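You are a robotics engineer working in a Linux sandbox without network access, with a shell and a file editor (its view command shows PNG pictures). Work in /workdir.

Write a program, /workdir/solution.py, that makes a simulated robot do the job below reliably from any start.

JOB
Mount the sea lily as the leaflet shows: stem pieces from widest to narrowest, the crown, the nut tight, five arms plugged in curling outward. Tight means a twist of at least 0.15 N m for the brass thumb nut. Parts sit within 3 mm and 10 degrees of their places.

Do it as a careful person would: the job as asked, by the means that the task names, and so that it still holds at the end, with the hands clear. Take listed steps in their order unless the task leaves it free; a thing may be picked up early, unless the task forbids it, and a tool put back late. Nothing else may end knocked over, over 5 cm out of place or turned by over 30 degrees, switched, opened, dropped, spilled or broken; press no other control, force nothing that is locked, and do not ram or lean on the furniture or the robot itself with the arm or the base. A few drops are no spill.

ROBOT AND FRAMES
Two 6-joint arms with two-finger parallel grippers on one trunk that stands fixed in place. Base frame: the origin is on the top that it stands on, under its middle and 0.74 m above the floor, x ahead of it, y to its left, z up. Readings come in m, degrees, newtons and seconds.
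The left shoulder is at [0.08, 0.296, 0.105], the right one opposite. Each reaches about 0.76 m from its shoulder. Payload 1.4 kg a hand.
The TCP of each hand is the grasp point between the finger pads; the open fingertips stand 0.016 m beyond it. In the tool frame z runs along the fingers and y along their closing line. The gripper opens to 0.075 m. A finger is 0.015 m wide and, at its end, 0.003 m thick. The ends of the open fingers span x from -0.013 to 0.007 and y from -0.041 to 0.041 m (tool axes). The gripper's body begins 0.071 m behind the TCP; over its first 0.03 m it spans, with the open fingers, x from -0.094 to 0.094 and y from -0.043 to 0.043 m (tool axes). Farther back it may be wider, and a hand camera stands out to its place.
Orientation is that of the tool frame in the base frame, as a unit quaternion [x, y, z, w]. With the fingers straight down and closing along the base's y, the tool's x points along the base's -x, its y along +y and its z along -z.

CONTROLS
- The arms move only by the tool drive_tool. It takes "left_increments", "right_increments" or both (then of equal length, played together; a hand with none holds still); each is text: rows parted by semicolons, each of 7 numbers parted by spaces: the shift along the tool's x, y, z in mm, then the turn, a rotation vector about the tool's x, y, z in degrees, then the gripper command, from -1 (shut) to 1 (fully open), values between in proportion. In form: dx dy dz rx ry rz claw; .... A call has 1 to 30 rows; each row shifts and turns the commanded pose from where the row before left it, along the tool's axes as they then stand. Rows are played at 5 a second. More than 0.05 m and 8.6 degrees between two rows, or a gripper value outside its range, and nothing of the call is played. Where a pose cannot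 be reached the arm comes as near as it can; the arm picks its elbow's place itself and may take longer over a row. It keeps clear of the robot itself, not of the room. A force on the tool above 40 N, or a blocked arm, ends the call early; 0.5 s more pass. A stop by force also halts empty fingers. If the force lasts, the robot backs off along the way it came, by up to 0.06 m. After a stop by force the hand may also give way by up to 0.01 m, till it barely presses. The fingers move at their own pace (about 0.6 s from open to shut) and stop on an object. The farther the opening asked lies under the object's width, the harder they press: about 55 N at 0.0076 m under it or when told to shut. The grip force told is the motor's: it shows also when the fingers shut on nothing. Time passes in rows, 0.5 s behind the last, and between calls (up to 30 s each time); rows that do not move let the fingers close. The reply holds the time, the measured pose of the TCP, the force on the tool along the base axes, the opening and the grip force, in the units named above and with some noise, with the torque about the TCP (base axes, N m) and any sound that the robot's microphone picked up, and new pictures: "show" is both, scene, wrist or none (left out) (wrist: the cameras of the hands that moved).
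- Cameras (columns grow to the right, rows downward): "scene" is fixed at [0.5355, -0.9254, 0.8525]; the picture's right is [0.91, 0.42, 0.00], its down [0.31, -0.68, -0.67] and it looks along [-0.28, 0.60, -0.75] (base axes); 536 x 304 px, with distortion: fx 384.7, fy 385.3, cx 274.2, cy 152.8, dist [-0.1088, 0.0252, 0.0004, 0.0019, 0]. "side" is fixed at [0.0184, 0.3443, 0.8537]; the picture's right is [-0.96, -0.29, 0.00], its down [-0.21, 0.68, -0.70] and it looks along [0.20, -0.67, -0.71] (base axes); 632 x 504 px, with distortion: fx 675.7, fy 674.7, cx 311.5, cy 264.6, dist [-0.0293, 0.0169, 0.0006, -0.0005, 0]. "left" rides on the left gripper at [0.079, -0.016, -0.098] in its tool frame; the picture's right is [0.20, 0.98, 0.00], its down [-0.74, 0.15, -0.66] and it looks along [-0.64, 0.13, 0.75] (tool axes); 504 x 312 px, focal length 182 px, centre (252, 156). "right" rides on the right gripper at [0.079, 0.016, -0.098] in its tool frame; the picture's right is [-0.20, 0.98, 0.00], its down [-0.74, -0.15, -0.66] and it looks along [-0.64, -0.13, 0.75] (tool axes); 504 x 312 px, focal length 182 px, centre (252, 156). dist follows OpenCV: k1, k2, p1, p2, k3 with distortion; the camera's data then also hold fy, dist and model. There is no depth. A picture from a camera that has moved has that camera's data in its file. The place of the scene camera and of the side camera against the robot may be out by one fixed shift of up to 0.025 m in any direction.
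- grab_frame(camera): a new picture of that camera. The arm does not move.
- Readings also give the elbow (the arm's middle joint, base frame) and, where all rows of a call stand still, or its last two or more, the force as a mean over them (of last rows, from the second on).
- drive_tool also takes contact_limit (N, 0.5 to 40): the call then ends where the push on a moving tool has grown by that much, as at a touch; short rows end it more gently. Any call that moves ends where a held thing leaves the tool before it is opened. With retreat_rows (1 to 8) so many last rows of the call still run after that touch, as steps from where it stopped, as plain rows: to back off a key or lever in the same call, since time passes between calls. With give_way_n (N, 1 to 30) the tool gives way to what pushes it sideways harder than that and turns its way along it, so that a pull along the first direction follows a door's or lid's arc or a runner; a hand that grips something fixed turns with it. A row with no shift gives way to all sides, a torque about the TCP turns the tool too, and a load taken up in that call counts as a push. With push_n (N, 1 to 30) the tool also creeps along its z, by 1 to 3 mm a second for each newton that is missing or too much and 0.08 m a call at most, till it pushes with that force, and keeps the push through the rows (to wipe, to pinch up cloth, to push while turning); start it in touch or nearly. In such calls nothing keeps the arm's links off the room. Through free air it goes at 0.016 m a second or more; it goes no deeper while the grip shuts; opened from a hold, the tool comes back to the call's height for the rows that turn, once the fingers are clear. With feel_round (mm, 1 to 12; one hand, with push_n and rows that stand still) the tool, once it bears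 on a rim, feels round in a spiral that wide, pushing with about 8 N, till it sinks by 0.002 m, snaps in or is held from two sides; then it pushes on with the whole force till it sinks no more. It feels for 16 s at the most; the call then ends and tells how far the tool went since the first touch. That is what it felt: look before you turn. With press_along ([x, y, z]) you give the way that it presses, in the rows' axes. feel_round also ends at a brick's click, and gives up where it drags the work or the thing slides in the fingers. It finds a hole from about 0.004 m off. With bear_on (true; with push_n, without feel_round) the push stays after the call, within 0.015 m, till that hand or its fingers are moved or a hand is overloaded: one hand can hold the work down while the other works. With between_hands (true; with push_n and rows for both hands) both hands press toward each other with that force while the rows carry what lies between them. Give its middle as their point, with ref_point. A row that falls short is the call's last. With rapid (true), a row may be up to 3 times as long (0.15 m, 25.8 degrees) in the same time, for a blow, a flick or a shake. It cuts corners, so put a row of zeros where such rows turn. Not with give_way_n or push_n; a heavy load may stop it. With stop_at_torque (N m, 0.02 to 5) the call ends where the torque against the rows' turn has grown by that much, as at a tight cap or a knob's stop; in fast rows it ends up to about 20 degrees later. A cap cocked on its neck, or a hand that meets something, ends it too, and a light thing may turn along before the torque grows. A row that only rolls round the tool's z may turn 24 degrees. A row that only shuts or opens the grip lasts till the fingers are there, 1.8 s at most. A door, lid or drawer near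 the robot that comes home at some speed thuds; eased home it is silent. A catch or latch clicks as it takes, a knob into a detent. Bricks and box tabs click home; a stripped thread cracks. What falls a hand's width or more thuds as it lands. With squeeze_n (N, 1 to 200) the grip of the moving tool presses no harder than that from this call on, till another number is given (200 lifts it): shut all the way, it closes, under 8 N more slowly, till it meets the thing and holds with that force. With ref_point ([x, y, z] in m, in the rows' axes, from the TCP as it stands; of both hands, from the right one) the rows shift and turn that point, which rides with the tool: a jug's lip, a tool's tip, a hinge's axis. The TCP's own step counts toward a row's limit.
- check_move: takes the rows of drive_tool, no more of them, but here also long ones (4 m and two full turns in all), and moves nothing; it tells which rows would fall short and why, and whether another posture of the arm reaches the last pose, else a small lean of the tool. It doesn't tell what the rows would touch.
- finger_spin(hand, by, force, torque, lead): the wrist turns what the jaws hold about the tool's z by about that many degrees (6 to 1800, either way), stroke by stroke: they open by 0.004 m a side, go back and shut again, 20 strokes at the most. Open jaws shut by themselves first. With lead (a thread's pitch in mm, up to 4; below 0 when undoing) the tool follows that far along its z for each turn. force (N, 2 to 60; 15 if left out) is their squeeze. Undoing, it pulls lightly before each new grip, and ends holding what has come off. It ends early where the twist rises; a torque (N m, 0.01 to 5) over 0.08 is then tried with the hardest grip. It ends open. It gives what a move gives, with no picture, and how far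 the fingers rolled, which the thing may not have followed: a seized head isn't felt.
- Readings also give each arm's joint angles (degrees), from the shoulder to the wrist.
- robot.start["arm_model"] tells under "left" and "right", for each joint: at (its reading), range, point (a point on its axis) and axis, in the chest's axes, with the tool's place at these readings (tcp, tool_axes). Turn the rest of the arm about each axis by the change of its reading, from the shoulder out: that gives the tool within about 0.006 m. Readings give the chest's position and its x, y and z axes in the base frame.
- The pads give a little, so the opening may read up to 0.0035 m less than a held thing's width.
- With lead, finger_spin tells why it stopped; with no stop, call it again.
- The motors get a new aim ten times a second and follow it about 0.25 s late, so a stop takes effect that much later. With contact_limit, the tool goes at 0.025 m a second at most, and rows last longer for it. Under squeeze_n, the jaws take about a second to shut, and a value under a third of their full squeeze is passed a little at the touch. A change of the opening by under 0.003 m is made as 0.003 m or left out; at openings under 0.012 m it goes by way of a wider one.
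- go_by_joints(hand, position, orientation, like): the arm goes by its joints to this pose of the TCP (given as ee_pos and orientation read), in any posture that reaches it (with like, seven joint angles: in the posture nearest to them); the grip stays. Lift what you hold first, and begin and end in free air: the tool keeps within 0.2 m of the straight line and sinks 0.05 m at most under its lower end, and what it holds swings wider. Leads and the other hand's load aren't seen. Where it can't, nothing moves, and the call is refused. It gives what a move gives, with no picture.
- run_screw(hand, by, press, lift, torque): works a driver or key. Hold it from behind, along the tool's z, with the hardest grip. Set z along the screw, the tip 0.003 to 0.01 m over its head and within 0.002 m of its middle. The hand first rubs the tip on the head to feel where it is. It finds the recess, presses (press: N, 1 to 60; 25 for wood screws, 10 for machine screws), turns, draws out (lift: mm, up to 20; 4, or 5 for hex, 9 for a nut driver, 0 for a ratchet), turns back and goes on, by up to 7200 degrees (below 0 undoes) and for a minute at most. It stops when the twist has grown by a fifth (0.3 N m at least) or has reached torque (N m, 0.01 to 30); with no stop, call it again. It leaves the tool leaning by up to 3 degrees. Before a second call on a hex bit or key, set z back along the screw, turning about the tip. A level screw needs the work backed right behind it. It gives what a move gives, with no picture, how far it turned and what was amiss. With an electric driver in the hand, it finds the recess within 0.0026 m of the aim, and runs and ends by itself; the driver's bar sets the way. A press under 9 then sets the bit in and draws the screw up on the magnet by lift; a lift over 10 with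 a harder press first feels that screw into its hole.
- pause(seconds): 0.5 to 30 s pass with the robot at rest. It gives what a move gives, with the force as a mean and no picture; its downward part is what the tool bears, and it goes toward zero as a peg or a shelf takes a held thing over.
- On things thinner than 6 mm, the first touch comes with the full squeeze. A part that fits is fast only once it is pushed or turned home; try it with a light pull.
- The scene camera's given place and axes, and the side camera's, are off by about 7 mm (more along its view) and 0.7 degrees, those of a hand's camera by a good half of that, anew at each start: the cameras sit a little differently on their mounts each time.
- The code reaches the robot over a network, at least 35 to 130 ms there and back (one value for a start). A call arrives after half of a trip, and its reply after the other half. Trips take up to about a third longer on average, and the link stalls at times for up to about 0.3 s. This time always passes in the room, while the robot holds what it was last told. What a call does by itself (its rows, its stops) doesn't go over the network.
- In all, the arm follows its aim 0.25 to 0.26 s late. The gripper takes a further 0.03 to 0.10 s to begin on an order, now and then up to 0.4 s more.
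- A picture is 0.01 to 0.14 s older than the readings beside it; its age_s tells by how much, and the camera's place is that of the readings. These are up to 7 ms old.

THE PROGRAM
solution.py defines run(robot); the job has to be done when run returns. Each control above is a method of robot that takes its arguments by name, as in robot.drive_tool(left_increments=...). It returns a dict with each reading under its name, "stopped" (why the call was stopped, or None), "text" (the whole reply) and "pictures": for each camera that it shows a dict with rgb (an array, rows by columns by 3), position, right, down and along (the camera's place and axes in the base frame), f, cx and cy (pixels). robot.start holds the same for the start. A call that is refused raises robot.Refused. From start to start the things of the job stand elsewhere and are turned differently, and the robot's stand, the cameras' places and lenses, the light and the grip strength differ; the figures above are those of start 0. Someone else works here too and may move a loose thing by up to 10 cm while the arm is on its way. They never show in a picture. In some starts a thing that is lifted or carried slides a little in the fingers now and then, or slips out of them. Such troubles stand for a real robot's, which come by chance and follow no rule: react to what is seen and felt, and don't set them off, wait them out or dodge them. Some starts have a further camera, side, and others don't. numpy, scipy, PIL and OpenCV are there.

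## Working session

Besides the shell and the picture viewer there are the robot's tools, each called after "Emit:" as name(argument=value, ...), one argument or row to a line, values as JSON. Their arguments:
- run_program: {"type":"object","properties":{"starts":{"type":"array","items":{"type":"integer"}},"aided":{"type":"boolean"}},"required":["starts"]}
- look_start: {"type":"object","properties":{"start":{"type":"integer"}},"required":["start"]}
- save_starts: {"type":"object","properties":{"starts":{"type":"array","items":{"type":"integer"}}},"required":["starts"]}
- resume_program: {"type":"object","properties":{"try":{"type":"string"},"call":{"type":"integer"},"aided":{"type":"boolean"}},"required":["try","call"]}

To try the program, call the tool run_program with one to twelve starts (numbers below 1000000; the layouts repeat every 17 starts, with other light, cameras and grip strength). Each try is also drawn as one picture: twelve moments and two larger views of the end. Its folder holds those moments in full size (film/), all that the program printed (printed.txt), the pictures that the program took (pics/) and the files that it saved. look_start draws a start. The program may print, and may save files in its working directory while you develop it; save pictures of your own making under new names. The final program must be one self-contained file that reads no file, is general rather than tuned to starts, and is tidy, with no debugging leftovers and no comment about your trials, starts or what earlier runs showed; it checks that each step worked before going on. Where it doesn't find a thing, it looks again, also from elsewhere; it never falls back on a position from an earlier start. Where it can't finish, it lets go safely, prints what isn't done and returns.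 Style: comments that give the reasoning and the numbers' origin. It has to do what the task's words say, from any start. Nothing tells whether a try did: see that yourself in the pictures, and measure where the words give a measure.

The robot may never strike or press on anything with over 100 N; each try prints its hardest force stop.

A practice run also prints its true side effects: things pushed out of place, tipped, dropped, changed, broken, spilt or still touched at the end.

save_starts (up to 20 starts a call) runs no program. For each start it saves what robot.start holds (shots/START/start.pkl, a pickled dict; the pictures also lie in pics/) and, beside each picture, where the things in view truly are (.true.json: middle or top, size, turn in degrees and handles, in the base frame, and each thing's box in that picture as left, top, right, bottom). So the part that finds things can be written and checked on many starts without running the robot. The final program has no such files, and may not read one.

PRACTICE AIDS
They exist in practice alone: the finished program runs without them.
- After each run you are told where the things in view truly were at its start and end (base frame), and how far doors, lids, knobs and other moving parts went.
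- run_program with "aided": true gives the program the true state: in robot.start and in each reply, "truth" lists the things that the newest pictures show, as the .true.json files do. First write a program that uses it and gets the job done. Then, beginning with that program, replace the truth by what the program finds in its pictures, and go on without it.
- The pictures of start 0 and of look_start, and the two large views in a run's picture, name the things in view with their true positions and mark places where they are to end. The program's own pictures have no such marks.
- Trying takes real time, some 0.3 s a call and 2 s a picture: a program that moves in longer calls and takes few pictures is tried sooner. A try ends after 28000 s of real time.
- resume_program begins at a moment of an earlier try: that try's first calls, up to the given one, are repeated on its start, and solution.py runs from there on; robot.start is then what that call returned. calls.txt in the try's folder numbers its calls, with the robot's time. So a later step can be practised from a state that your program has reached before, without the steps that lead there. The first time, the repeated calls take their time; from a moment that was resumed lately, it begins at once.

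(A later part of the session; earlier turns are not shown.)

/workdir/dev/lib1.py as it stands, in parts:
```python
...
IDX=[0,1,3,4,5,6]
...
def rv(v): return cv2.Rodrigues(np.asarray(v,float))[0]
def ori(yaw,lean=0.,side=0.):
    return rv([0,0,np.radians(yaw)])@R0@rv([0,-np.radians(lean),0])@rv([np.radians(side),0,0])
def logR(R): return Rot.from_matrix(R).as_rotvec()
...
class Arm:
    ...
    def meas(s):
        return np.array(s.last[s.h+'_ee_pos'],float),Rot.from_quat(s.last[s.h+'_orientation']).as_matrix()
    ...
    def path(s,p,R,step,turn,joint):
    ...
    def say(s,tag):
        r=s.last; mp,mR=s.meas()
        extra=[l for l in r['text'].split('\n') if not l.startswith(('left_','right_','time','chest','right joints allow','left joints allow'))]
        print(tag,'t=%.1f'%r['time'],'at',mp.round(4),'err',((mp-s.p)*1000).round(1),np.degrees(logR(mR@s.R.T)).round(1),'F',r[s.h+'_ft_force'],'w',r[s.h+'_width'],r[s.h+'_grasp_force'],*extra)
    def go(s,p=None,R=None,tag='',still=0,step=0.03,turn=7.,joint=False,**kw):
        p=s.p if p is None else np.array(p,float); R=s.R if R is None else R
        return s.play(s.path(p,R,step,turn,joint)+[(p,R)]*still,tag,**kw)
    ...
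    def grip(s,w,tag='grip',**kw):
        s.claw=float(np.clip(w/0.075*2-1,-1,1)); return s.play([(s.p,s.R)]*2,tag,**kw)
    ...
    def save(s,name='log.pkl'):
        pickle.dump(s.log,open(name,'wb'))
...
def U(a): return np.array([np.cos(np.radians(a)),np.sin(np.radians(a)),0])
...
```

View /workdir/pics/v.png

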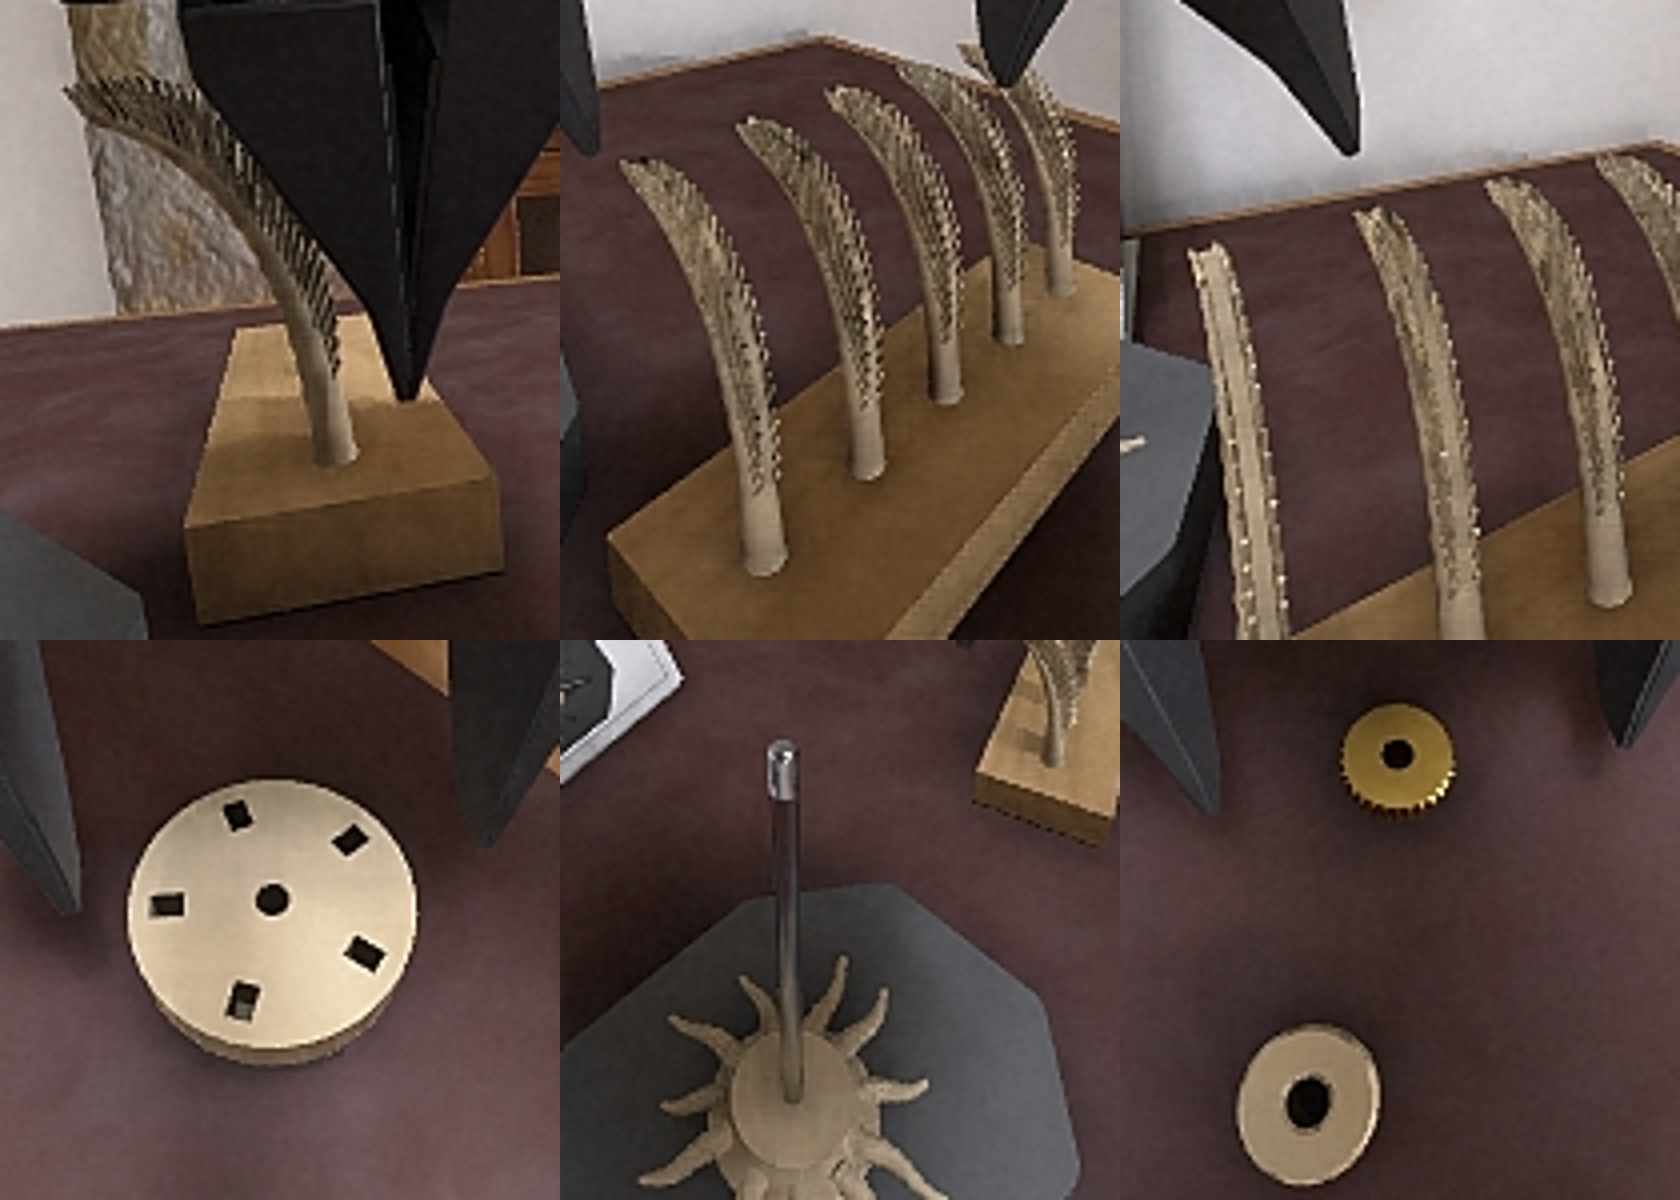

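```bash
cd /workdir/dev; cat > ba.py <<'E'
import pickle,numpy as np,cv2,sys
from scipy.optimize import least_squares
from scipy.sparse import lil_matrix
from lib1 import *
def views(run,cam='right'):
    L=pickle.load(open(run+'/log.pkl','rb')); V=[]
    for i,l in enumerate(L):
        p=l['reply'].get('pictures',{}).get(cam)
        if p is None: continue
        st=l['state']
        R=Rot.from_matrix(np.array([p['right'],p['down'],p['along']]).T).as_matrix()
        V.append(dict(i=i,tag=l['tag'],rgb=p['rgb'],c=np.array(p['position']),R=R,f=p['f'],cx=p['cx'],cy=p['cy'],q=np.array(st[cam+'_joint angles'])[IDX],
          tp=np.array(st[cam+'_ee_pos']),tR=Rot.from_quat(st[cam+'_orientation']).as_matrix(),w=st[cam+'_width'],truth=l['reply'].get('truth'),F=st[cam+'_ft_force']))
    return V,L
def proj(v,X,c=None,R=None):
    c=v['c'] if c is None else c; R=v['R'] if R is None else R
    Y=(np.atleast_2d(X)-c)@R
    return Y[:,:2]/Y[:,2:]*v['f']+[v['cx']-.5,v['cy']-.5]
def ray(v,uv,R=None):
    R=v['R'] if R is None else R
    uv=np.atleast_2d(uv); d=np.c_[(uv-[v['cx']-.5,v['cy']-.5])/v['f'],np.ones(len(uv))]@R.T
    return d/np.linalg.norm(d,axis=1)[:,None]
E
python3 - <<'E'
import sys; sys.path.insert(0,'/workdir/dev')
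from ba import *
V,L=views('/workdir/runs/004_start3')
print(len(V)); print(V[3]['truth'])
for v in V:
    print(v['i'],v['tag'],v['q'],(v['tR'].T@(v['c']-v['tp'])).round(4),np.degrees(logR(v['tR'].T@v['R'])).round(2))
S=np.stack([v['rgb'].astype(float).mean(2) for v in V if v['w']>0.074])
from PIL import Image
m=np.percentile(S,90,axis=0)
Image.fromarray(np.clip(m*1.5,0,255).astype(np.uint8)).resize((1512,936),Image.BICUBIC).save('/workdir/pics/v.png')
E
```

```text
32
[{'name': 'sea lily base', 'centre': [0.368, -0.284, 0.088], 'size': [0.176, 0.13, 0.176], 'yaw': -60.0, 'tilt': 0, 'foot_top_z': [0.0, 0.176]}, {'name': 'widest stem piece', 'centre': [0.199, -0.253, 0.01], 'size': [0.036, 0.034, 0.02], 'yaw': -48.0, 'tilt': 0, 'foot_top_z': [0.0, 0.02]}, {'name': 'wide stem piece', 'centre': [0.266, -0.081, 0.01], 'size': [0.031, 0.03, 0.02], 'yaw': -29.0, 'tilt': 0, 'foot_top_z': [0.0, 0.02]}, {'name': 'middling stem piece', 'centre': [0.118, -0.127, 0.01], 'size': [0.027, 0.025, 0.02], 'yaw': -41.0, 'tilt': 0, 'foot_top_z': [0.0, 0.02]}, {'name': 'narrow stem piece', 'centre': [0.211, -0.32, 0.01], 'size': [0.022, 0.021, 0.02], 'yaw': -9.0, 'tilt': 0, 'foot_top_z': [0.0, 0.02]}, {'name': 'narrowest stem piece', 'centre': [0.244, -0.147, 0.01], 'size': [0.018, 0.017, 0.02], 'yaw': -44.0, 'tilt': 0, 'foot_top_z': [0.0, 0.02]}, {'name': 'sea lily crown', 'centre': [0.34, -0.496, 0.015], 'size': [0.058, 0.058, 0.03], 'yaw': -49.0, 'tilt': 0, 'foot_top_z': [0.0, 0.03]}, {'name': 'feathery arm', 'centre': [0.508, -0.415, 0.056], 'size': [0.044, 0.009, 0.096], 'yaw': 54.0, 'tilt': 2, 'foot_top_z': [0.008, 0.105]}, {'name': 'feathery arm', 'centre': [0.535, -0.435, 0.056], 'size': [0.044, 0.009, 0.096], 'yaw': 54.0, 'tilt': 2, 'foot_top_z': [0.008, 0.105]}, {'name': 'feathery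 arm', 'centre': [0.563, -0.456, 0.056], 'size': [0.044, 0.009, 0.096], 'yaw': 54.0, 'tilt': 2, 'foot_top_z': [0.008, 0.105]}, {'name': 'feathery arm', 'centre': [0.59, -0.476, 0.056], 'size': [0.044, 0.009, 0.096], 'yaw': 54.0, 'tilt': 2, 'foot_top_z': [0.008, 0.105]}, {'name': 'feathery arm', 'centre': [0.617, -0.496, 0.056], 'size': [0.044, 0.009, 0.096], 'yaw': 54.0, 'tilt': 2, 'foot_top_z': [0.008, 0.105]}, {'name': 'brass thumb nut', 'centre': [0.261, -0.358, 0.006], 'size': [0.024, 0.024, 0.012], 'yaw': -150.0, 'tilt': 0, 'foot_top_z': [0.0, 0.012]}, {'name': 'sea lily leaflet', 'centre': [0.511, -0.045, 0.133], 'size': [0.42, 0.193, 0.265], 'yaw': -40.0, 'tilt': 0, 'foot_top_z': [0.0, 0.265]}]
0 start [-62.3  21.4  80.2  77.4  90.7 -61.9] [ 0.0793  0.0153 -0.098 ] [-29.61 -36.12  96.85]
2 v [-42.   -5.9 101.3  79.3  88.5 -11.9] [ 0.0793  0.0155 -0.098 ] [-29.44 -36.18  96.91]
3 v [ -0.2 -18.6 111.3  82.1  89.3  -0.3] [ 0.0794  0.0155 -0.0976] [-29.47 -36.18  96.84]
4 v [ 36.4 -16.5 109.9  81.7  89.7  -3.4] [ 0.079   0.0155 -0.0981] [-29.52 -36.18  96.87]
5 v [  7.7 -27.7 104.   79.5  93.2   6.8] [ 0.0794  0.0155 -0.0978] [-29.51 -36.23  96.86]
6 rod [ 3.   6.2 78.6 80.1 90.1  0.2] [ 0.0796  0.0153 -0.0979] [-29.55 -36.2   96.82]
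7 rod [ 2.7 -2.7 88.5 69.3 89.9  0.1] [ 0.0791  0.0153 -0.0981] [-29.49 -36.03  96.85]
8 rod [  2.7 -12.2 100.   57.2  89.7  -0.1] [ 0.0793  0.0156 -0.098 ] [-29.49 -36.18  96.82]
9 rod [  8.5  -3.5  89.6  71.  109.8  39.4] [ 0.0794  0.0157 -0.098 ] [-29.4  -36.2   96.92]
10 rod [ 16.2   0.9  86.7  80.7 128.4  72.2] [ 0.0797  0.0153 -0.098 ] [-29.47 -36.14  96.82]
11 rod [ -2.6  -3.9  89.9  70.6  70.4 -38.2] [ 0.0793  0.0153 -0.0979] [-29.54 -36.11  96.93]
12 rod [ -9.6  -2.2  90.2  75.3  53.3 -63.9] [ 0.0795  0.0154 -0.0981] [-29.58 -36.15  96.88]
13 rod [ 2.6 -0.4 78.8 76.4 89.4 -0.2] [ 0.0794  0.0153 -0.098 ] [-29.47 -36.18  96.86]
15 crown [-34.9  25.6  87.5  67.   89.7  -0.2] [ 0.0793  0.0155 -0.0979] [-29.41 -36.17  96.88]
16 crown [-3.490e+01  8.500e+00  1.101e+02  4.170e+01  8.980e+01 -1.000e-01] [ 0.0794  0.0157 -0.0981] [-29.38 -36.19  96.87]
17 crown [-42.2  31.4  81.4  74.9  84.   37.2] [ 0.0794  0.0155 -0.0979] [-29.38 -36.28  96.82]
18 crown [-42.4  18.5  98.1  63.8  89.3  77.5] [ 0.0795  0.0155 -0.0981] [-29.37 -36.27  96.8 ]
19 crown [-25.   33.   81.1  77.  100.2 -43.7] [ 0.0794  0.0155 -0.0981] [-29.5  -36.1   96.76]
20 nut [-15.9  -0.7 124.9  55.8  90.2  -1. ] [ 0.0792  0.0154 -0.0979] [-29.48 -36.21  96.82]
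21 nut [-15.7  18.  110.   71.6  90.1  -0.6] [ 0.0793  0.0153 -0.0979] [-29.51 -36.1   96.79]
22 nut [-16.  -20.4 140.2  40.3  89.6  -1. ] [ 0.0794  0.0153 -0.0982] [-29.53 -36.17  96.79]
23 piece [-11.1 -21.  140.2  43.4  90.   -1.4] [ 0.0793  0.0154 -0.098 ] [-29.46 -36.22  96.88]
24 piece [ 17.4   0.  127.9  67.7  89.4   2.5] [ 0.0792  0.0154 -0.0983] [-29.42 -36.14  96.78]
25 piece [ 18.2 -13.7 135.3  60.6  89.6   3.1] [ 0.0795  0.0155 -0.0981] [-29.52 -36.16  96.73]
27 arms [ -7.    8.7 107.   43.   91.   16.5] [ 0.0793  0.0153 -0.0983] [-29.4  -36.18  96.84]
28 arms [-12.9  16.9 106.1  24.3 105.6  20. ] [ 0.0795  0.0152 -0.0979] [-29.45 -36.11  96.83]
30 arms [-16.8  27.1  69.2  58.2  94.3   4.3] [ 0.0795  0.015  -0.0978] [-29.56 -36.11  96.83]
31 arms [-21.9  22.5  78.2  50.8  70.5 -34.9] [ 0.0793  0.0154 -0.0981] [-29.51 -36.16  96.97]
32 arms [-27.5  31.5  67.   51.7  56.2 -46.4] [ 0.0794  0.0154 -0.0982] [-29.54 -36.1   96.89]
33 arms [-11.5  24.5  74.9  55.7 118.   43.9] [ 0.0793  0.0154 -0.098 ] [-29.45 -36.19  96.74]
36 arms [-12.7  16.3 107.2  23.5 105.9  20.6] [ 0.0792  0.0155 -0.0982] [-29.4  -36.13  96.84]
38 grip [-12.7  16.3 107.6  23.1 105.9  20.6] [ 0.0792  0.0152 -0.0979] [-29.44 -36.15  96.85]
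```

View /workdir/pics/v.png

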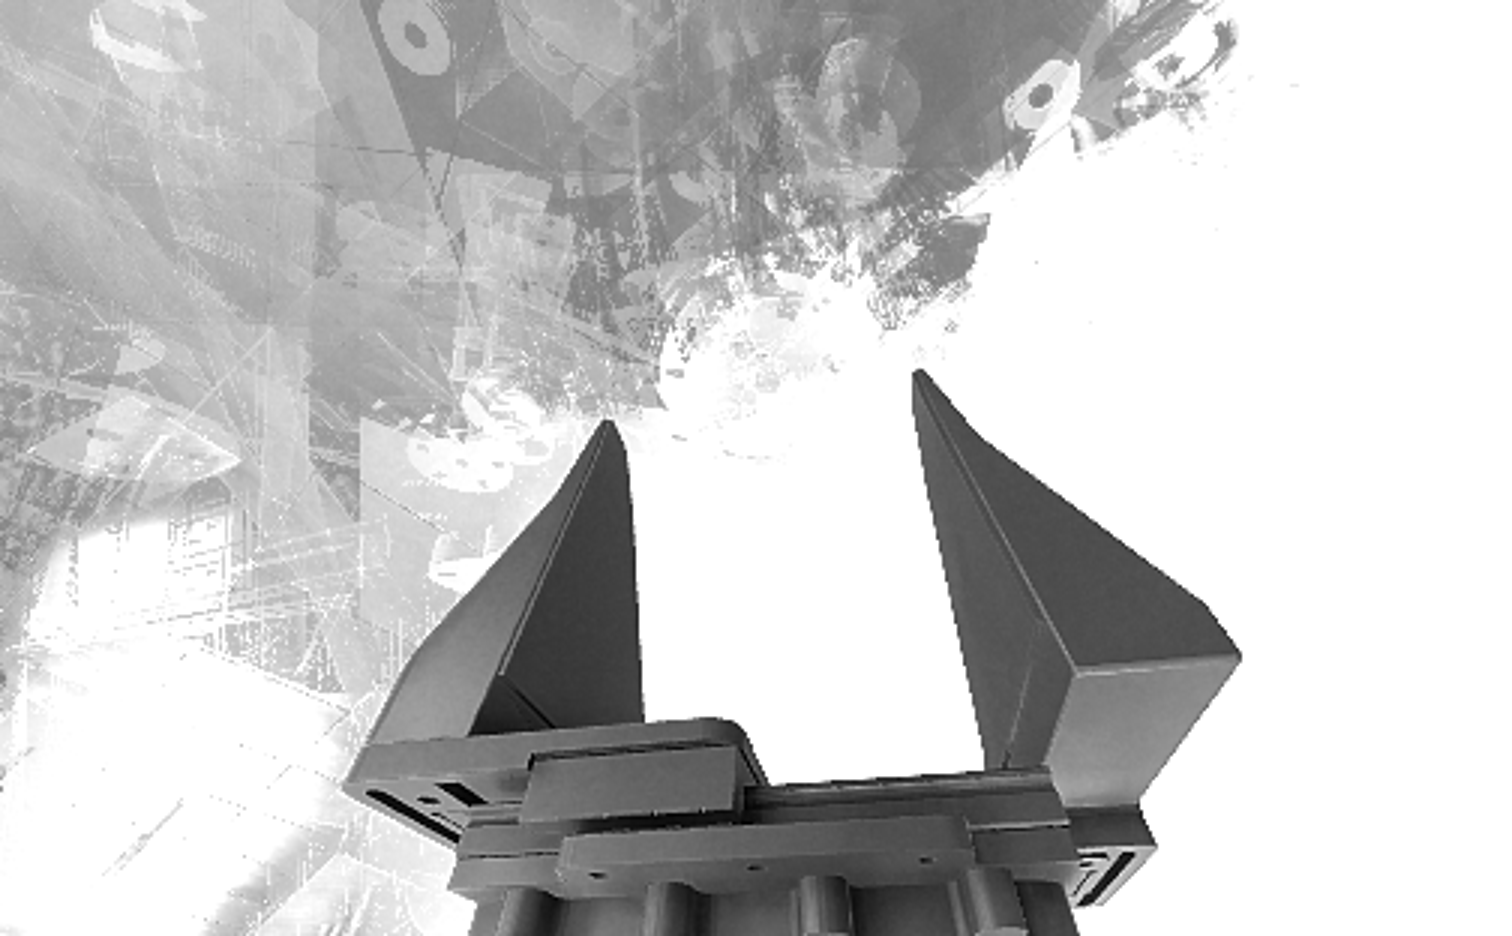

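```bash
cd /workdir/dev; cat >> ba.py <<'E'
def gripmask():
    m=np.full((312,504),255,np.uint8)
    P=np.array([(610,400),(660,700),(770,760),(960,750),(890,350),(940,350),(1260,650),(1170,860),(1100,936),(430,936),(330,790),(400,640)])/3
    cv2.fillPoly(m,[P.astype(np.int32)],0)
    return cv2.erode(m,np.ones((13,13),np.uint8))
def tracks(V,up=2,ratio=0.75):
    sift=cv2.SIFT_create(contrastThreshold=0.02); F=[]
    for v in V:
        m=gripmask()
        if v['w']<0.07: m[110:,190:330]=0
        g=cv2.resize(cv2.cvtColor(v['rgb'],cv2.COLOR_RGB2GRAY),None,fx=up,fy=up,interpolation=cv2.INTER_CUBIC)
        k,d=sift.detectAndCompute(g,cv2.resize(m,None,fx=up,fy=up,interpolation=cv2.INTER_NEAREST))
        F.append(((np.array([x.pt for x in k])-0.25+.5)/up-.5,np.sqrt(d/d.sum(1,keepdims=True))))
    par={}
    def find(a):
        while par.setdefault(a,a)!=a: a=par[a]
        return a
    bf=cv2.BFMatcher()
    for i in range(len(V)):
        for j in range(i):
            if V[i]['R'][:,2]@V[j]['R'][:,2]<0.3: continue
            M=[m for m,n in bf.knnMatch(F[i][1],F[j][1],k=2) if m.distance<ratio*n.distance]
            if len(M)<15: continue
            a=F[i][0][[m.queryIdx for m in M]];b=F[j][0][[m.trainIdx for m in M]]
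            K=np.array([[V[i]['f'],0,V[i]['cx']-.5],[0,V[i]['f'],V[i]['cy']-.5],[0,0,1]])
            E,inl=cv2.findEssentialMat(a,b,K,cv2.RANSAC,0.999,0.7)
            if inl is None or inl.sum()<15: continue
            for m,o in zip(M,inl[:,0]):
                if o: par[find((i,m.queryIdx))]=find((j,m.trainIdx))
    T={}
    for a in list(par): T.setdefault(find(a),[]).append(a)
    out=[]
    for t in T.values():
        if len({i for i,_ in t})==len(t) and len(t)>=3: out.append([(i,F[i][0][k]) for i,k in t])
    return out
def tri(V,t,key=('c','R')):
    A=np.zeros((3,3));b=np.zeros(3)
    for i,uv in t:
        d=ray(V[i],uv,V[i][key[1]])[0];P=np.eye(3)-np.outer(d,d);A+=P;b+=P@V[i][key[0]]
    return np.linalg.solve(A+1e-9*np.eye(3),b)
def bundle(V,T,ctrl=(),iters=25,sp=0.01,sr=0.06,verbose=True):
    """ctrl: list of (X,sigma,[(view,uv)])"""
    n=len(V)
    for v in V: v.setdefault('C',v['c'].copy()); v.setdefault('Rt',v['R'].copy())
    pts=[]
    for t in T:
        X=tri(V,t,('C','Rt'))
        if min(((X-V[i]['C'])@V[i]['Rt'])[2] for i,_ in t)<0.03 or np.linalg.norm(X)>8:
            X=V[t[0][0]]['C']+ray(V[t[0][0]],t[0][1],V[t[0][0]]['Rt'])[0]*1.5
        pts.append([X,t,X.copy(),2.0])
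    for X,s,t in ctrl: pts.append([np.array(X,float),t,np.array(X,float),s])
    oi=np.array([i for p in pts for i,_ in p[1]]);oj=np.array([j for j,p in enumerate(pts) for _ in p[1]]);uv=np.array([u for p in pts for _,u in p[1]])
    X=np.array([p[0] for p in pts]);X0=np.array([p[2] for p in pts]);sx=np.array([p[3] for p in pts]); isc=sx[oj]<1
    f=V[0]['f'];c0=np.array([V[0]['cx']-.5,V[0]['cy']-.5]);m=len(X)
    for it in range(iters):
        C=np.array([v['C'] for v in V]);R=np.array([v['Rt'] for v in V])
        D=X[oj]-C[oi];Y=np.einsum('nk,nkl->nl',D,R[oi]);z=np.maximum(Y[:,2],0.02)
        e=uv-(Y[:,:2]/z[:,None]*f+c0);en=np.linalg.norm(e,axis=1)
        sc=max(0.4,8*0.7**it); w=1/(1+(en/sc)**2)**(1 if it<iters-6 else 2)/0.3**2; w[isc]=1/(1+(en[isc]/max(1,sc*3))**2)/0.15**2
        JP=np.zeros((len(e),2,3));JP[:,0,0]=JP[:,1,1]=f/z;JP[:,:,2]=-Y[:,:2]*f/z[:,None]**2
        JX=np.einsum('nab,ncb->nac',JP,R[oi]);Jw=np.cross(JX,D[:,None,:]);JC=np.concatenate([-JX,Jw],2)
        Hpp=np.zeros((m,3,3));gp=np.zeros((m,3));Hcc=np.zeros((n,6,6));gc=np.zeros((n,6));W=np.zeros((m,n,6,3))
        np.add.at(Hpp,oj,np.einsum('n,nab,nac->nbc',w,JX,JX));np.add.at(gp,oj,np.einsum('n,nab,na->nb',w,JX,e))
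        np.add.at(Hcc,oi,np.einsum('n,nab,nac->nbc',w,JC,JC));np.add.at(gc,oi,np.einsum('n,nab,na->nb',w,JC,e))
        np.add.at(W,(oj,oi),np.einsum('n,nab,nac->nbc',w,JC,JX));W=W.reshape(m,6*n,3)
        Hpp+=np.eye(3)/sx[:,None,None]**2;gp+=(X0-X)/sx[:,None]**2
        Hpp+=np.eye(3)*(25/np.linalg.norm(X-C.mean(0),axis=1)**2)[:,None,None]
        H=np.zeros((6*n,6*n))
        for i,v in enumerate(V):
            pr=np.r_[[1/sp**2]*3,[1/sr**2]*3];H[6*i:6*i+6,6*i:6*i+6]=Hcc[i]+np.diag(pr);gc[i]+=pr*np.r_[v['c']-v['C'],logR(v['R']@v['Rt'].T)]
        Hi=np.linalg.inv(Hpp);WH=W@Hi
        S=H-WH.transpose(1,0,2).reshape(6*n,-1)@W.transpose(0,2,1).reshape(-1,6*n);g=gc.ravel()-np.einsum('mab,mb->a',WH,gp)
        d=np.linalg.solve(S,g);X+=np.einsum('mab,mb->ma',Hi,gp-np.einsum('mab,a->mb',W,d))
        for i,v in enumerate(V): v['C']=v['C']+d[6*i:6*i+3];v['Rt']=rv(d[6*i+3:6*i+6])@v['Rt']
    sd=np.sqrt(np.diag(np.linalg.inv(S))).reshape(n,6)
    for i,v in enumerate(V): v['sd']=sd[i]; v['n']=int(((oi==i)&(en<1)).sum())
    if verbose: print('obs',len(en),'inl',(en<1).sum(),'median',np.median(en),'ctrl',np.median(en[isc]) if isc.any() else None)
    return X,pts
def holes(v,X0,rad,win=14):
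    """dark round hole near the projection of X0"""
    g=cv2.cvtColor(v['rgb'],cv2.COLOR_RGB2GRAY).astype(float)
    Y=(X0-v['C'])@v['Rt']
    if Y[2]<0.05 or Y[2]>0.3: return None
    u=proj(v,X0,v['C'],v['Rt'])[0]; r=rad*v['f']/Y[2]
    if not(12<u[0]<492 and 12<u[1]<300) or gripmask()[int(u[1]),int(u[0])]==0: return None
    dog=cv2.GaussianBlur(g,(0,0),r*1.3)-cv2.GaussianBlur(g,(0,0),r*0.5)
    x0,y0=max(0,int(u[0])-win),max(0,int(u[1])-win); s=dog[y0:int(u[1])+win+1,x0:int(u[0])+win+1]
    yy,xx=np.unravel_index(s.argmax(),s.shape); p=np.array([xx+x0,yy+y0],float)
    if s.max()<15: return None
    Yy,Xx=np.mgrid[:312,:504]
    for _ in range(3):
        d=np.hypot(Xx-p[0],Yy-p[1]); hi=np.median(g[(d>r*1.2+1)&(d<r*1.2+2.5)]); lo=g[d<r].min()
        w=np.clip((hi*0.8-g)/(hi*0.8-lo*1.0-hi*.25),0,1)*(d<r*1.3+1)
        if w.sum()<1: return None
        p=np.array([(w*Xx).sum(),(w*Yy).sum()])/w.sum()
    return p
def report(V):
    for v in V:
        dR=v['Rt']@v['R'].T; tcp=v['C']+dR@(v['tp']-v['c'])
        print('%2d %-6s'%(v['i'],v['tag']),np.array2string(v['q'],precision=0,suppress_small=True,formatter={'float':lambda x:'%4.0f'%x}),'dtcp',np.array2string((tcp-v['tp'])*1000,formatter={'float':lambda x:'%5.1f'%x}),'dR',np.array2string(np.degrees(logR(dR)),formatter={'float':lambda x:'%5.1f'%x}),'tool',np.array2string(np.degrees(v['tR'].T@logR(dR)),formatter={'float':lambda x:'%5.1f'%x}),v['n'],'sd %.1f %.2f'%(v['sd'][:3].max()*1000,np.degrees(v['sd'][3:].max())))
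def control(V,win):
    ctrl=[]
    for t in V[3]['truth']:
        if 'stem' in t['name'] or 'crown' in t['name'] or 'nut' in t['name']:
            X=np.array([*t['centre'][:2],t['foot_top_z'][1]])
            o=[(i,holes(v,X,0.0035,win)) for i,v in enumerate(V)]; o=[x for x in o if x[1] is not None]
            if len(o)>1: ctrl.append((X,0.0003,o))
    return ctrl
E
cat > t1.py <<'E'
from ba import *
V,L=views('/workdir/runs/004_start3'); V=V[:24]
T=tracks(V); print(len(T))
bundle(V,T)
for win in (10,4,3):
    c=control(V,win); print([len(x[2]) for x in c])
    X,pts=bundle(V,T,c)
print((X[-len(c):]*1000).round(1))
report(V)
pickle.dump(V,open('V4.pkl','wb'))
E
time python3 t1.py
```

```text
837
obs 3131 inl 2948 median 0.11475773299719152 ctrl None
[4, 2, 2, 6, 2, 8, 8]
obs 3163 inl 2958 median 0.11526222787191484 ctrl 0.06336363244531562
[4, 2, 3, 7, 2, 9, 8]
obs 3166 inl 2961 median 0.11763691332222193 ctrl 0.0641935900499905
[4, 2, 3, 5, 2, 9, 8]
obs 3164 inl 2956 median 0.11662189269840875 ctrl 0.061073043849467726
[[ 198.9 -253.    20. ]
 [ 265.8  -81.    19.8]
 [ 118.4 -126.9   19.9]
 [ 210.6 -320.7   20.2]
 [ 244.  -146.6   20.1]
 [ 339.9 -495.8   29.7]
 [ 261.4 -357.9   12.2]]
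 0 start  [ -62   21   80   77   91  -62] dtcp [  3.3  -2.2   2.4] dR [ -2.3  -0.7   1.5] tool [  2.3  -0.8  -1.4] 9 sd 9.8 0.63
 2 v      [ -42   -6  101   79   88  -12] dtcp [ -4.3  -8.9   2.2] dR [ -2.3  -1.1   1.8] tool [  1.3  -2.1  -1.9] 102 sd 1.5 0.24
 3 v      [  -0  -19  111   82   89   -0] dtcp [  1.5  -1.6   1.9] dR [ -1.4  -2.5   1.8] tool [  1.2  -2.4  -2.0] 151 sd 0.9 0.23
 4 v      [  36  -16  110   82   90   -3] dtcp [  0.7   5.5   0.8] dR [  0.1  -3.0   1.8] tool [  1.7  -2.4  -1.9] 72 sd 0.9 0.22
 5 v      [   8  -28  104   80   93    7] dtcp [  1.0   0.8   5.5] dR [ -1.6  -2.5   1.5] tool [  0.8  -2.4  -2.1] 196 sd 1.0 0.23
 6 rod    [   3    6   79   80   90    0] dtcp [  2.0   0.8   2.8] dR [ -1.6  -2.4   1.8] tool [  1.2  -2.3  -2.2] 291 sd 1.0 0.24
 7 rod    [   3   -3   88   69   90    0] dtcp [  1.1   0.5   4.6] dR [ -1.9  -2.3   1.4] tool [  1.2  -2.2  -2.2] 468 sd 1.0 0.24
 8 rod    [   3  -12  100   57   90   -0] dtcp [  0.1  -0.2   5.9] dR [ -2.0  -2.3   1.0] tool [  1.2  -2.2  -2.1] 446 sd 0.9 0.24
 9 rod    [   8   -4   90   71  110   39] dtcp [  0.1   1.1   4.8] dR [ -1.3  -1.7   1.3] tool [ -0.5  -2.1  -1.2] 195 sd 1.0 0.24
10 rod    [  16    1   87   81  128   72] dtcp [ -4.9   2.2  -2.8] dR [ -0.8  -1.5   1.3] tool [ -1.5  -1.5  -0.5] 55 sd 4.5 0.26
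11 rod    [  -3   -4   90   71   70  -38] dtcp [  1.8  -0.5   5.4] dR [ -2.2  -2.9   1.4] tool [  2.4  -0.8  -3.0] 132 sd 1.1 0.24
12 rod    [ -10   -2   90   75   53  -64] dtcp [  2.2  -1.9   3.9] dR [ -2.3  -3.3   1.4] tool [  2.2   0.3  -3.6] 155 sd 1.0 0.24
13 rod    [   3   -0   79   76   89   -0] dtcp [  1.4  -0.6   4.8] dR [ -1.8  -2.4   1.2] tool [  1.2  -2.3  -2.0] 457 sd 1.1 0.24
15 crown  [ -35   26   88   67   90   -0] dtcp [ -1.4  -4.9  -1.8] dR [ -2.0  -1.4   2.2] tool [  0.9  -2.2  -2.2] 22 sd 5.0 0.29
16 crown  [ -35    8  110   42   90   -0] dtcp [-19.7  -8.8  -2.8] dR [ -2.5  -1.2   2.2] tool [  0.6  -2.4  -2.6] 78 sd 1.5 0.24
17 crown  [ -42   31   81   75   84   37] dtcp [ -2.2  -3.7   1.9] dR [ -0.8   0.4  -0.1] tool [  0.5  -0.7   0.2] 1 sd 9.6 3.31
18 crown  [ -42   18   98   64   89   78] dtcp [  0.5  -2.6   8.3] dR [  0.8   1.8   1.6] tool [  2.0  -0.2  -1.6] 2 sd 7.4 2.30
19 crown  [ -25   33   81   77  100  -44] dtcp [-16.4  13.1  -6.3] dR [  1.8   3.2   2.7] tool [ -2.0   2.5  -3.3] 1 sd 8.7 2.48
20 nut    [ -16   -1  125   56   90   -1] dtcp [ 14.2  11.7  -8.6] dR [ -2.1  -2.5   1.1] tool [  1.4  -3.0  -1.1] 28 sd 1.6 0.28
21 nut    [ -16   18  110   72   90   -1] dtcp [  1.3  -5.7 -10.9] dR [ -0.4  -0.2  -7.2] tool [ -2.1  -0.3   6.9] 2 sd 6.3 2.66
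22 nut    [ -16  -20  140   40   90   -1] dtcp [ 20.4  10.9   3.1] dR [ -2.5  -1.7   0.8] tool [  1.6  -2.3  -1.4] 36 sd 1.6 0.25
23 piece  [ -11  -21  140   43   90   -1] dtcp [  6.9   8.6  23.0] dR [ -1.7  -1.3   1.4] tool [  1.0  -1.6  -1.7] 14 sd 4.0 0.31
24 piece  [  17    0  128   68   89    2] dtcp [ -3.6   3.3   6.0] dR [  1.1  -1.9   2.8] tool [  0.2  -2.1  -2.8] 11 sd 1.4 0.55
25 piece  [  18  -14  135   61   90    3] dtcp [  1.4   0.9  -0.8] dR [ -0.4  -2.9   2.0] tool [  1.2  -2.7  -2.0] 32 sd 0.4 0.17
real	0m25.252s
user	0m35.446s
sys	0m0.918s
```

```bash
cd /workdir/dev; cat > e3.py <<'E'
def run(robot):
    a=Arm(robot)
    def look(r,az,z,dyaw,lean,side=0,tag='c'):
        p=np.array([0.06,-0.3,z])+U(az)*r
        try: a.go(p,ori(az+dyaw,lean,side),tag=tag,show='wrist',still=2,joint=True,quiet=True)
        except ValueError as e: print(tag,r,az,z,dyaw,lean,e)
        if a.last['stopped'] or 'out of reach' in a.last['text']: a.say(str((r,az,z,dyaw,lean)))
    try:
        p,R=a.meas()
        a.go(p+Z*0.03,ori(-30,5),tag='up')
        look(0.25,-65,0.2,40,15)
        look(0.2,-55,0.2,55,25)
        look(0.2,-45,0.2,20,15)
        look(0.2,-35,0.22,0,20)
        look(0.16,-20,0.2,0,15)
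        look(0.16,0,0.2,0,15)
        look(0.16,20,0.2,0,15)
        look(0.16,45,0.2,0,15)
        look(0.2,55,0.21,-45,25)
        look(0.25,45,0.22,-60,35)
        look(0.25,25,0.22,-30,20)
        look(0.25,10,0.22,0,15)
        look(0.25,0,0.26,0,30)
        look(0.25,-10,0.22,30,20)
        look(0.3,-20,0.22,50,30)
        look(0.3,-30,0.21,20,20)
        look(0.38,-30,0.22,20,25)
        look(0.42,-30,0.21,35,35)
        look(0.45,-20,0.22,0,35)
        look(0.4,-10,0.22,0,25)
        look(0.33,0,0.22,-30,25)
        look(0.3,-45,0.2,0,15)
        look(0.25,-50,0.12,60,0)
        look(0.25,-50,0.09,85,0)
        look(0.25,-50,0.09,40,-8)
        look(0.25,-50,0.09,20,10)
        look(0.18,-45,0.09,40,0)
        look(0.15,-10,0.09,10,0)
        look(0.15,30,0.09,0,0)
        look(0.16,55,0.09,-30,0)
        look(0.2,60,0.09,-70,0)
        look(0.2,55,0.15,-30,10)
        look(0.2,45,0.25,0,35)
        for w in (0.06,0.045,0.03,0.015,0): a.grip(w,show='wrist')
    finally:
        a.save()
E
cat lib1.py e3.py > ../solution.py
```

```text
(no output)
```

Emit:
run_program(
  starts=[0,3,5,9],
  aided=true,
)

```text
start 0: the program ran to its end; ended at 71 s after 39 calls; force stops 0; side effects: none; picture: runs/005_start0/film.png
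truly, at the start (base frame, m): sea lily base middle [0.33, -0.26, 0.088], turned -54.0 degrees; widest stem piece middle [0.163, -0.26, 0.01], turned -56.0 degrees; wide stem piece middle [0.236, -0.085, 0.01], turned -50.0 degrees; middling stem piece middle [0.102, -0.186, 0.01], turned -78.0 degrees; narrow stem piece middle [0.153, -0.389, 0.01], turned -59.0 degrees; narrowest stem piece middle [0.283, -0.115, 0.01], turned -17.0 degrees; sea lily crown middle [0.317, -0.536, 0.015], turned -9.0 degrees; feathery arm middle [0.468, -0.415, 0.056], turned 67.0 degrees; feathery arm middle [0.5, -0.428, 0.056], turned 67.0 degrees; feathery arm middle [0.531, -0.442, 0.056], turned 67.0 degrees; feathery arm middle [0.562, -0.455, 0.056], turned 67.0 degrees; feathery arm middle [0.594, -0.468, 0.056], turned 67.0 degrees; brass thumb nut middle [0.239, -0.422, 0.006], turned -122.0 degrees; arm holder middle [0.524, -0.459, 0.011], turned -23.0 degrees
truly, at the end (base frame, m): sea lily base middle [0.327, -0.359, 0.088], turned -57.0 degrees; widest stem piece middle [0.163, -0.26, 0.01], turned -56.0 degrees; wide stem piece middle [0.236, -0.085, 0.01], turned -50.0 degrees; middling stem piece middle [0.102, -0.186, 0.01], turned -78.0 degrees; narrow stem piece middle [0.153, -0.389, 0.01], turned -59.0 degrees; narrowest stem piece middle [0.283, -0.115, 0.01], turned -17.0 degrees; sea lily crown middle [0.317, -0.536, 0.015], turned -9.0 degrees; feathery arm middle [0.468, -0.415, 0.056], turned 67.0 degrees; feathery arm middle [0.5, -0.428, 0.056], turned 67.0 degrees; feathery arm middle [0.531, -0.442, 0.056], turned 67.0 degrees; feathery arm middle [0.562, -0.455, 0.056], turned 67.0 degrees; feathery arm middle [0.594, -0.468, 0.056], turned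 67.0 degrees; brass thumb nut middle [0.239, -0.422, 0.006], turned -122.0 degrees; sea lily leaflet middle [0.595, -0.152, 0.133], turned -52.0 degrees
up t=1.8 at [ 0.1891 -0.6314  0.1509] err [ 0.8 -0.2  0.5] [-0.6  0.1  0.4] F [3.5, -6.6, 3.4] w 0.0749 0.0
grip t=65.8 at [ 0.2007 -0.159   0.2481] err [-0.7 -0.4 -1.9] [-0.3  0.1 -0.1] F [1.3, -0.3, -0.9] w 0.0598 0.1
grip t=67.0 at [ 0.201  -0.1587  0.2483] err [-0.4 -0.1 -1.7] [-0.2  0.1 -0.1] F [1.2, -0.4, 1.2] w 0.0451 0.1
grip t=68.3 at [ 0.2011 -0.1588  0.2484] err [-0.3 -0.2 -1.6] [-0.1  0.1 -0.2] F [0.7, -0.1, -1.4] w 0.0301 0.1
grip t=69.5 at [ 0.201  -0.1592  0.2491] err [-0.4 -0.6 -0.9] [-0.  -0.2 -0.1] F [-0.4, 0.4, 0.1] w 0.015 0.0
grip t=70.8 at [ 0.2011 -0.1592  0.2491] err [-0.3 -0.6 -0.9] [-0.  -0.2 -0.1] F [-0.2, -0.1, 0.4] w 0.0 42.3

start 3: the program ran to its end; ended at 68 s after 39 calls; force stops 0; side effects: none; picture: runs/005_start3/film.png
truly, at the start (base frame, m): sea lily base middle [0.368, -0.284, 0.088], turned -60.0 degrees; widest stem piece middle [0.199, -0.253, 0.01], turned -48.0 degrees; wide stem piece middle [0.266, -0.081, 0.01], turned -29.0 degrees; middling stem piece middle [0.118, -0.127, 0.01], turned -41.0 degrees; narrow stem piece middle [0.211, -0.32, 0.01], turned -9.0 degrees; narrowest stem piece middle [0.244, -0.147, 0.01], turned -44.0 degrees; sea lily crown middle [0.34, -0.496, 0.015], turned -49.0 degrees; feathery arm middle [0.508, -0.415, 0.056], turned 54.0 degrees; feathery arm middle [0.535, -0.435, 0.056], turned 54.0 degrees; feathery arm middle [0.563, -0.456, 0.056], turned 54.0 degrees; feathery arm middle [0.59, -0.476, 0.056], turned 54.0 degrees; feathery arm middle [0.617, -0.496, 0.056], turned 54.0 degrees; brass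 thumb nut middle [0.261, -0.358, 0.006], turned -150.0 degrees; sea lily leaflet middle [0.511, -0.045, 0.133], turned -40.0 degrees; arm holder middle [0.552, -0.47, 0.011], turned -36.0 degrees
truly, at the end (base frame, m): sea lily base middle [0.368, -0.284, 0.088], turned -60.0 degrees; widest stem piece middle [0.199, -0.253, 0.01], turned -48.0 degrees; wide stem piece middle [0.266, -0.081, 0.01], turned -29.0 degrees; middling stem piece middle [0.118, -0.127, 0.01], turned -41.0 degrees; narrow stem piece middle [0.211, -0.32, 0.01], turned -9.0 degrees; narrowest stem piece middle [0.244, -0.147, 0.01], turned -44.0 degrees; sea lily crown middle [0.34, -0.496, 0.015], turned -49.0 degrees; feathery arm middle [0.508, -0.415, 0.056], turned 54.0 degrees; feathery arm middle [0.535, -0.435, 0.056], turned 54.0 degrees; feathery arm middle [0.563, -0.456, 0.056], turned 54.0 degrees; feathery arm middle [0.59, -0.476, 0.056], turned 54.0 degrees; feathery arm middle [0.617, -0.496, 0.056], turned 54.0 degrees; brass thumb nut middle [0.261, -0.358, 0.006], turned -150.0 degrees; sea lily leaflet middle [0.511, -0.045, 0.133], turned -40.0 degrees
up t=1.6 at [ 0.1881 -0.6307  0.1507] err [ 0.7 -0.4  0.5] [-0.2 -0.   0.5] F [-1.8, 4.4, -2.0] w 0.0749 0.0
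grip t=62.9 at [ 0.2019 -0.1588  0.2482] err [ 0.5 -0.2 -1.8] [-0.2  0.3 -0.1] F [-0.9, -0.3, -1.1] w 0.0598 0.0
grip t=64.0 at [ 0.2017 -0.159   0.2484] err [ 0.3 -0.4 -1.6] [-0.2  0.2 -0.1] F [1.3, -1.2, -0.3] w 0.0451 0.0
grip t=65.2 at [ 0.2021 -0.1587  0.2486] err [ 0.7 -0.1 -1.4] [-0.1  0.1 -0.2] F [-0.1, 0.5, 0.7] w 0.0301 0.0
grip t=66.6 at [ 0.2017 -0.1589  0.2491] err [ 0.3 -0.3 -0.9] [ 0.1  0.  -0.2] F [1.2, 0.0, 0.6] w 0.015 0.1
grip t=67.8 at [ 0.2017 -0.1592  0.2492] err [ 0.3 -0.6 -0.8] [-0.1  0.1 -0.2] F [0.1, 0.1, -1.8] w 0.0 40.1

start 5: the program ran to its end; ended at 69 s after 39 calls; force stops 0; side effects: none; picture: runs/005_start5/film.png
truly, at the start (base frame, m): sea lily base middle [0.382, -0.355, 0.088], turned -72.0 degrees; widest stem piece middle [0.161, -0.348, 0.01], turned -59.0 degrees; wide stem piece middle [0.333, -0.191, 0.01], turned -69.0 degrees; middling stem piece middle [0.18, -0.156, 0.01], turned -27.0 degrees; narrow stem piece middle [0.268, -0.468, 0.01], turned -43.0 degrees; narrowest stem piece middle [0.215, -0.282, 0.01], turned -56.0 degrees; sea lily crown middle [0.463, -0.537, 0.015], turned -73.0 degrees; feathery arm middle [0.591, -0.446, 0.056], turned 75.0 degrees; feathery arm middle [0.624, -0.455, 0.056], turned 75.0 degrees; feathery arm middle [0.657, -0.464, 0.056], turned 75.0 degrees; feathery arm middle [0.69, -0.472, 0.056], turned 75.0 degrees; feathery arm middle [0.723, -0.481, 0.056], turned 75.0 degrees; brass thumb nut middle [0.308, -0.514, 0.006], turned -106.0 degrees; clamp thumb nut middle [-0.113, 0.17, 0.007], turned -135.0 degrees
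truly, at the end (base frame, m): sea lily base middle [0.382, -0.355, 0.088], turned -72.0 degrees; widest stem piece middle [0.161, -0.348, 0.01], turned -59.0 degrees; wide stem piece middle [0.333, -0.191, 0.01], turned -69.0 degrees; middling stem piece middle [0.18, -0.156, 0.01], turned -27.0 degrees; narrow stem piece middle [0.268, -0.468, 0.01], turned -43.0 degrees; narrowest stem piece middle [0.215, -0.282, 0.01], turned -56.0 degrees; sea lily crown middle [0.463, -0.537, 0.015], turned -73.0 degrees; feathery arm middle [0.591, -0.446, 0.056], turned 75.0 degrees; feathery arm middle [0.624, -0.455, 0.056], turned 75.0 degrees; feathery arm middle [0.657, -0.464, 0.056], turned 75.0 degrees; feathery arm middle [0.69, -0.472, 0.056], turned 75.0 degrees; feathery arm middle [0.723, -0.481, 0.056], turned 75.0 degrees; brass thumb nut middle [0.308, -0.514, 0.006], turned -106.0 degrees; clamp thumb nut middle [-0.113, 0.17, 0.007], turned -135.0 degrees
up t=1.6 at [ 0.161  -0.5403  0.1522] err [-0.3 -0.1 -1.2] [-0.2  0.1  0.5] F [0.5, 0.2, -0.6] w 0.0751 0.1
grip t=63.9 at [ 0.2031 -0.1599  0.2494] err [ 1.7 -1.3 -0.6] [-0.1  0.2 -0.1] F [-0.8, -0.6, -1.9] w 0.06 0.1
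grip t=65.1 at [ 0.2031 -0.1599  0.2494] err [ 1.7 -1.3 -0.6] [-0.1  0.2 -0.1] F [-0.5, -0.1, -2.0] w 0.0449 0.1
grip t=66.3 at [ 0.2031 -0.1599  0.2494] err [ 1.7 -1.3 -0.6] [-0.1  0.2 -0.1] F [-0.8, -0.6, -2.6] w 0.0299 0.0
grip t=67.5 at [ 0.2031 -0.1599  0.2494] err [ 1.7 -1.3 -0.6] [-0.1  0.2 -0.1] F [-0.6, 0.9, -1.7] w 0.0151 0.0
grip t=68.7 at [ 0.2031 -0.1599  0.2494] err [ 1.7 -1.3 -0.6] [-0.1  0.2 -0.1] F [0.4, -1.3, -1.5] w 0.0 44.0

start 9: the program ran to its end; ended at 69 s after 39 calls; force stops 0; side effects: none; picture: runs/005_start9/film.png
truly, at the start (base frame, m): sea lily base middle [0.323, -0.278, 0.088], turned -8.0 degrees; widest stem piece middle [0.135, -0.23, 0.01], turned -30.0 degrees; wide stem piece middle [0.188, -0.128, 0.01], turned -45.0 degrees; middling stem piece middle [0.116, -0.174, 0.01], turned -38.0 degrees; narrow stem piece middle [0.182, -0.366, 0.01], turned -60.0 degrees; narrowest stem piece middle [0.16, -0.319, 0.01], turned -54.0 degrees; sea lily crown middle [0.236, -0.477, 0.015], turned -41.0 degrees; feathery arm middle [0.508, -0.415, 0.056], turned 55.0 degrees; feathery arm middle [0.535, -0.434, 0.056], turned 55.0 degrees; feathery arm middle [0.563, -0.454, 0.056], turned 55.0 degrees; feathery arm middle [0.591, -0.474, 0.056], turned 55.0 degrees; feathery arm middle [0.619, -0.493, 0.056], turned 55.0 degrees; brass thumb nut middle [0.387, -0.454, 0.006], turned -121.0 degrees; arm holder middle [0.552, -0.469, 0.011], turned -35.0 degrees
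truly, at the end (base frame, m): sea lily base middle [0.323, -0.278, 0.088], turned -8.0 degrees; widest stem piece middle [0.135, -0.23, 0.01], turned -30.0 degrees; wide stem piece middle [0.188, -0.128, 0.01], turned -45.0 degrees; middling stem piece middle [0.116, -0.174, 0.01], turned -38.0 degrees; narrow stem piece middle [0.182, -0.366, 0.01], turned -60.0 degrees; narrowest stem piece middle [0.16, -0.319, 0.01], turned -54.0 degrees; sea lily crown middle [0.301, -0.535, 0.015], turned -41.0 degrees; feathery arm middle [0.508, -0.415, 0.056], turned 55.0 degrees; feathery arm middle [0.535, -0.434, 0.056], turned 55.0 degrees; feathery arm middle [0.563, -0.454, 0.056], turned 55.0 degrees; feathery arm middle [0.591, -0.474, 0.056], turned 55.0 degrees; feathery arm middle [0.619, -0.493, 0.056], turned 55.0 degrees; brass thumb nut middle [0.387, -0.454, 0.006], turned -121.0 degrees; sea lily leaflet middle [0.549, -0.142, 0.133], turned -42.0 degrees
up t=1.8 at [ 0.1879 -0.6325  0.1519] err [ 0.4 -0.8  0.6] [-0.3 -0.   0.2] F [3.6, -7.2, 4.2] w 0.075 0.1
grip t=63.7 at [ 0.2025 -0.1583  0.2482] err [ 1.1  0.3 -1.8] [-0.3  0.3 -0.2] F [0.3, 0.0, -0.7] w 0.06 0.0
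grip t=64.9 at [ 0.2024 -0.1583  0.2482] err [ 1.   0.3 -1.8] [-0.3  0.2 -0.2] F [0.3, -0.2, -0.8] w 0.045 0.1
grip t=66.1 at [ 0.2024 -0.1582  0.2483] err [ 1.   0.4 -1.7] [-0.3  0.1 -0.1] F [1.0, -0.6, -0.1] w 0.03 0.0
grip t=67.4 at [ 0.2021 -0.1591  0.2489] err [ 0.7 -0.5 -1.1] [-0.1  0.1 -0.2] F [-0.2, 1.8, 0.5] w 0.015 0.1
grip t=68.6 at [ 0.2023 -0.1592  0.2489] err [ 0.9 -0.6 -1.1] [-0.2 -0.1 -0.2] F [-0.1, 0.5, 0.0] w 0.0 46.2
```

```bash
ls /workdir/runs
```

```text
002_start3
003_start3
004_start3
005_start0
005_start3
005_start5
005_start9
```

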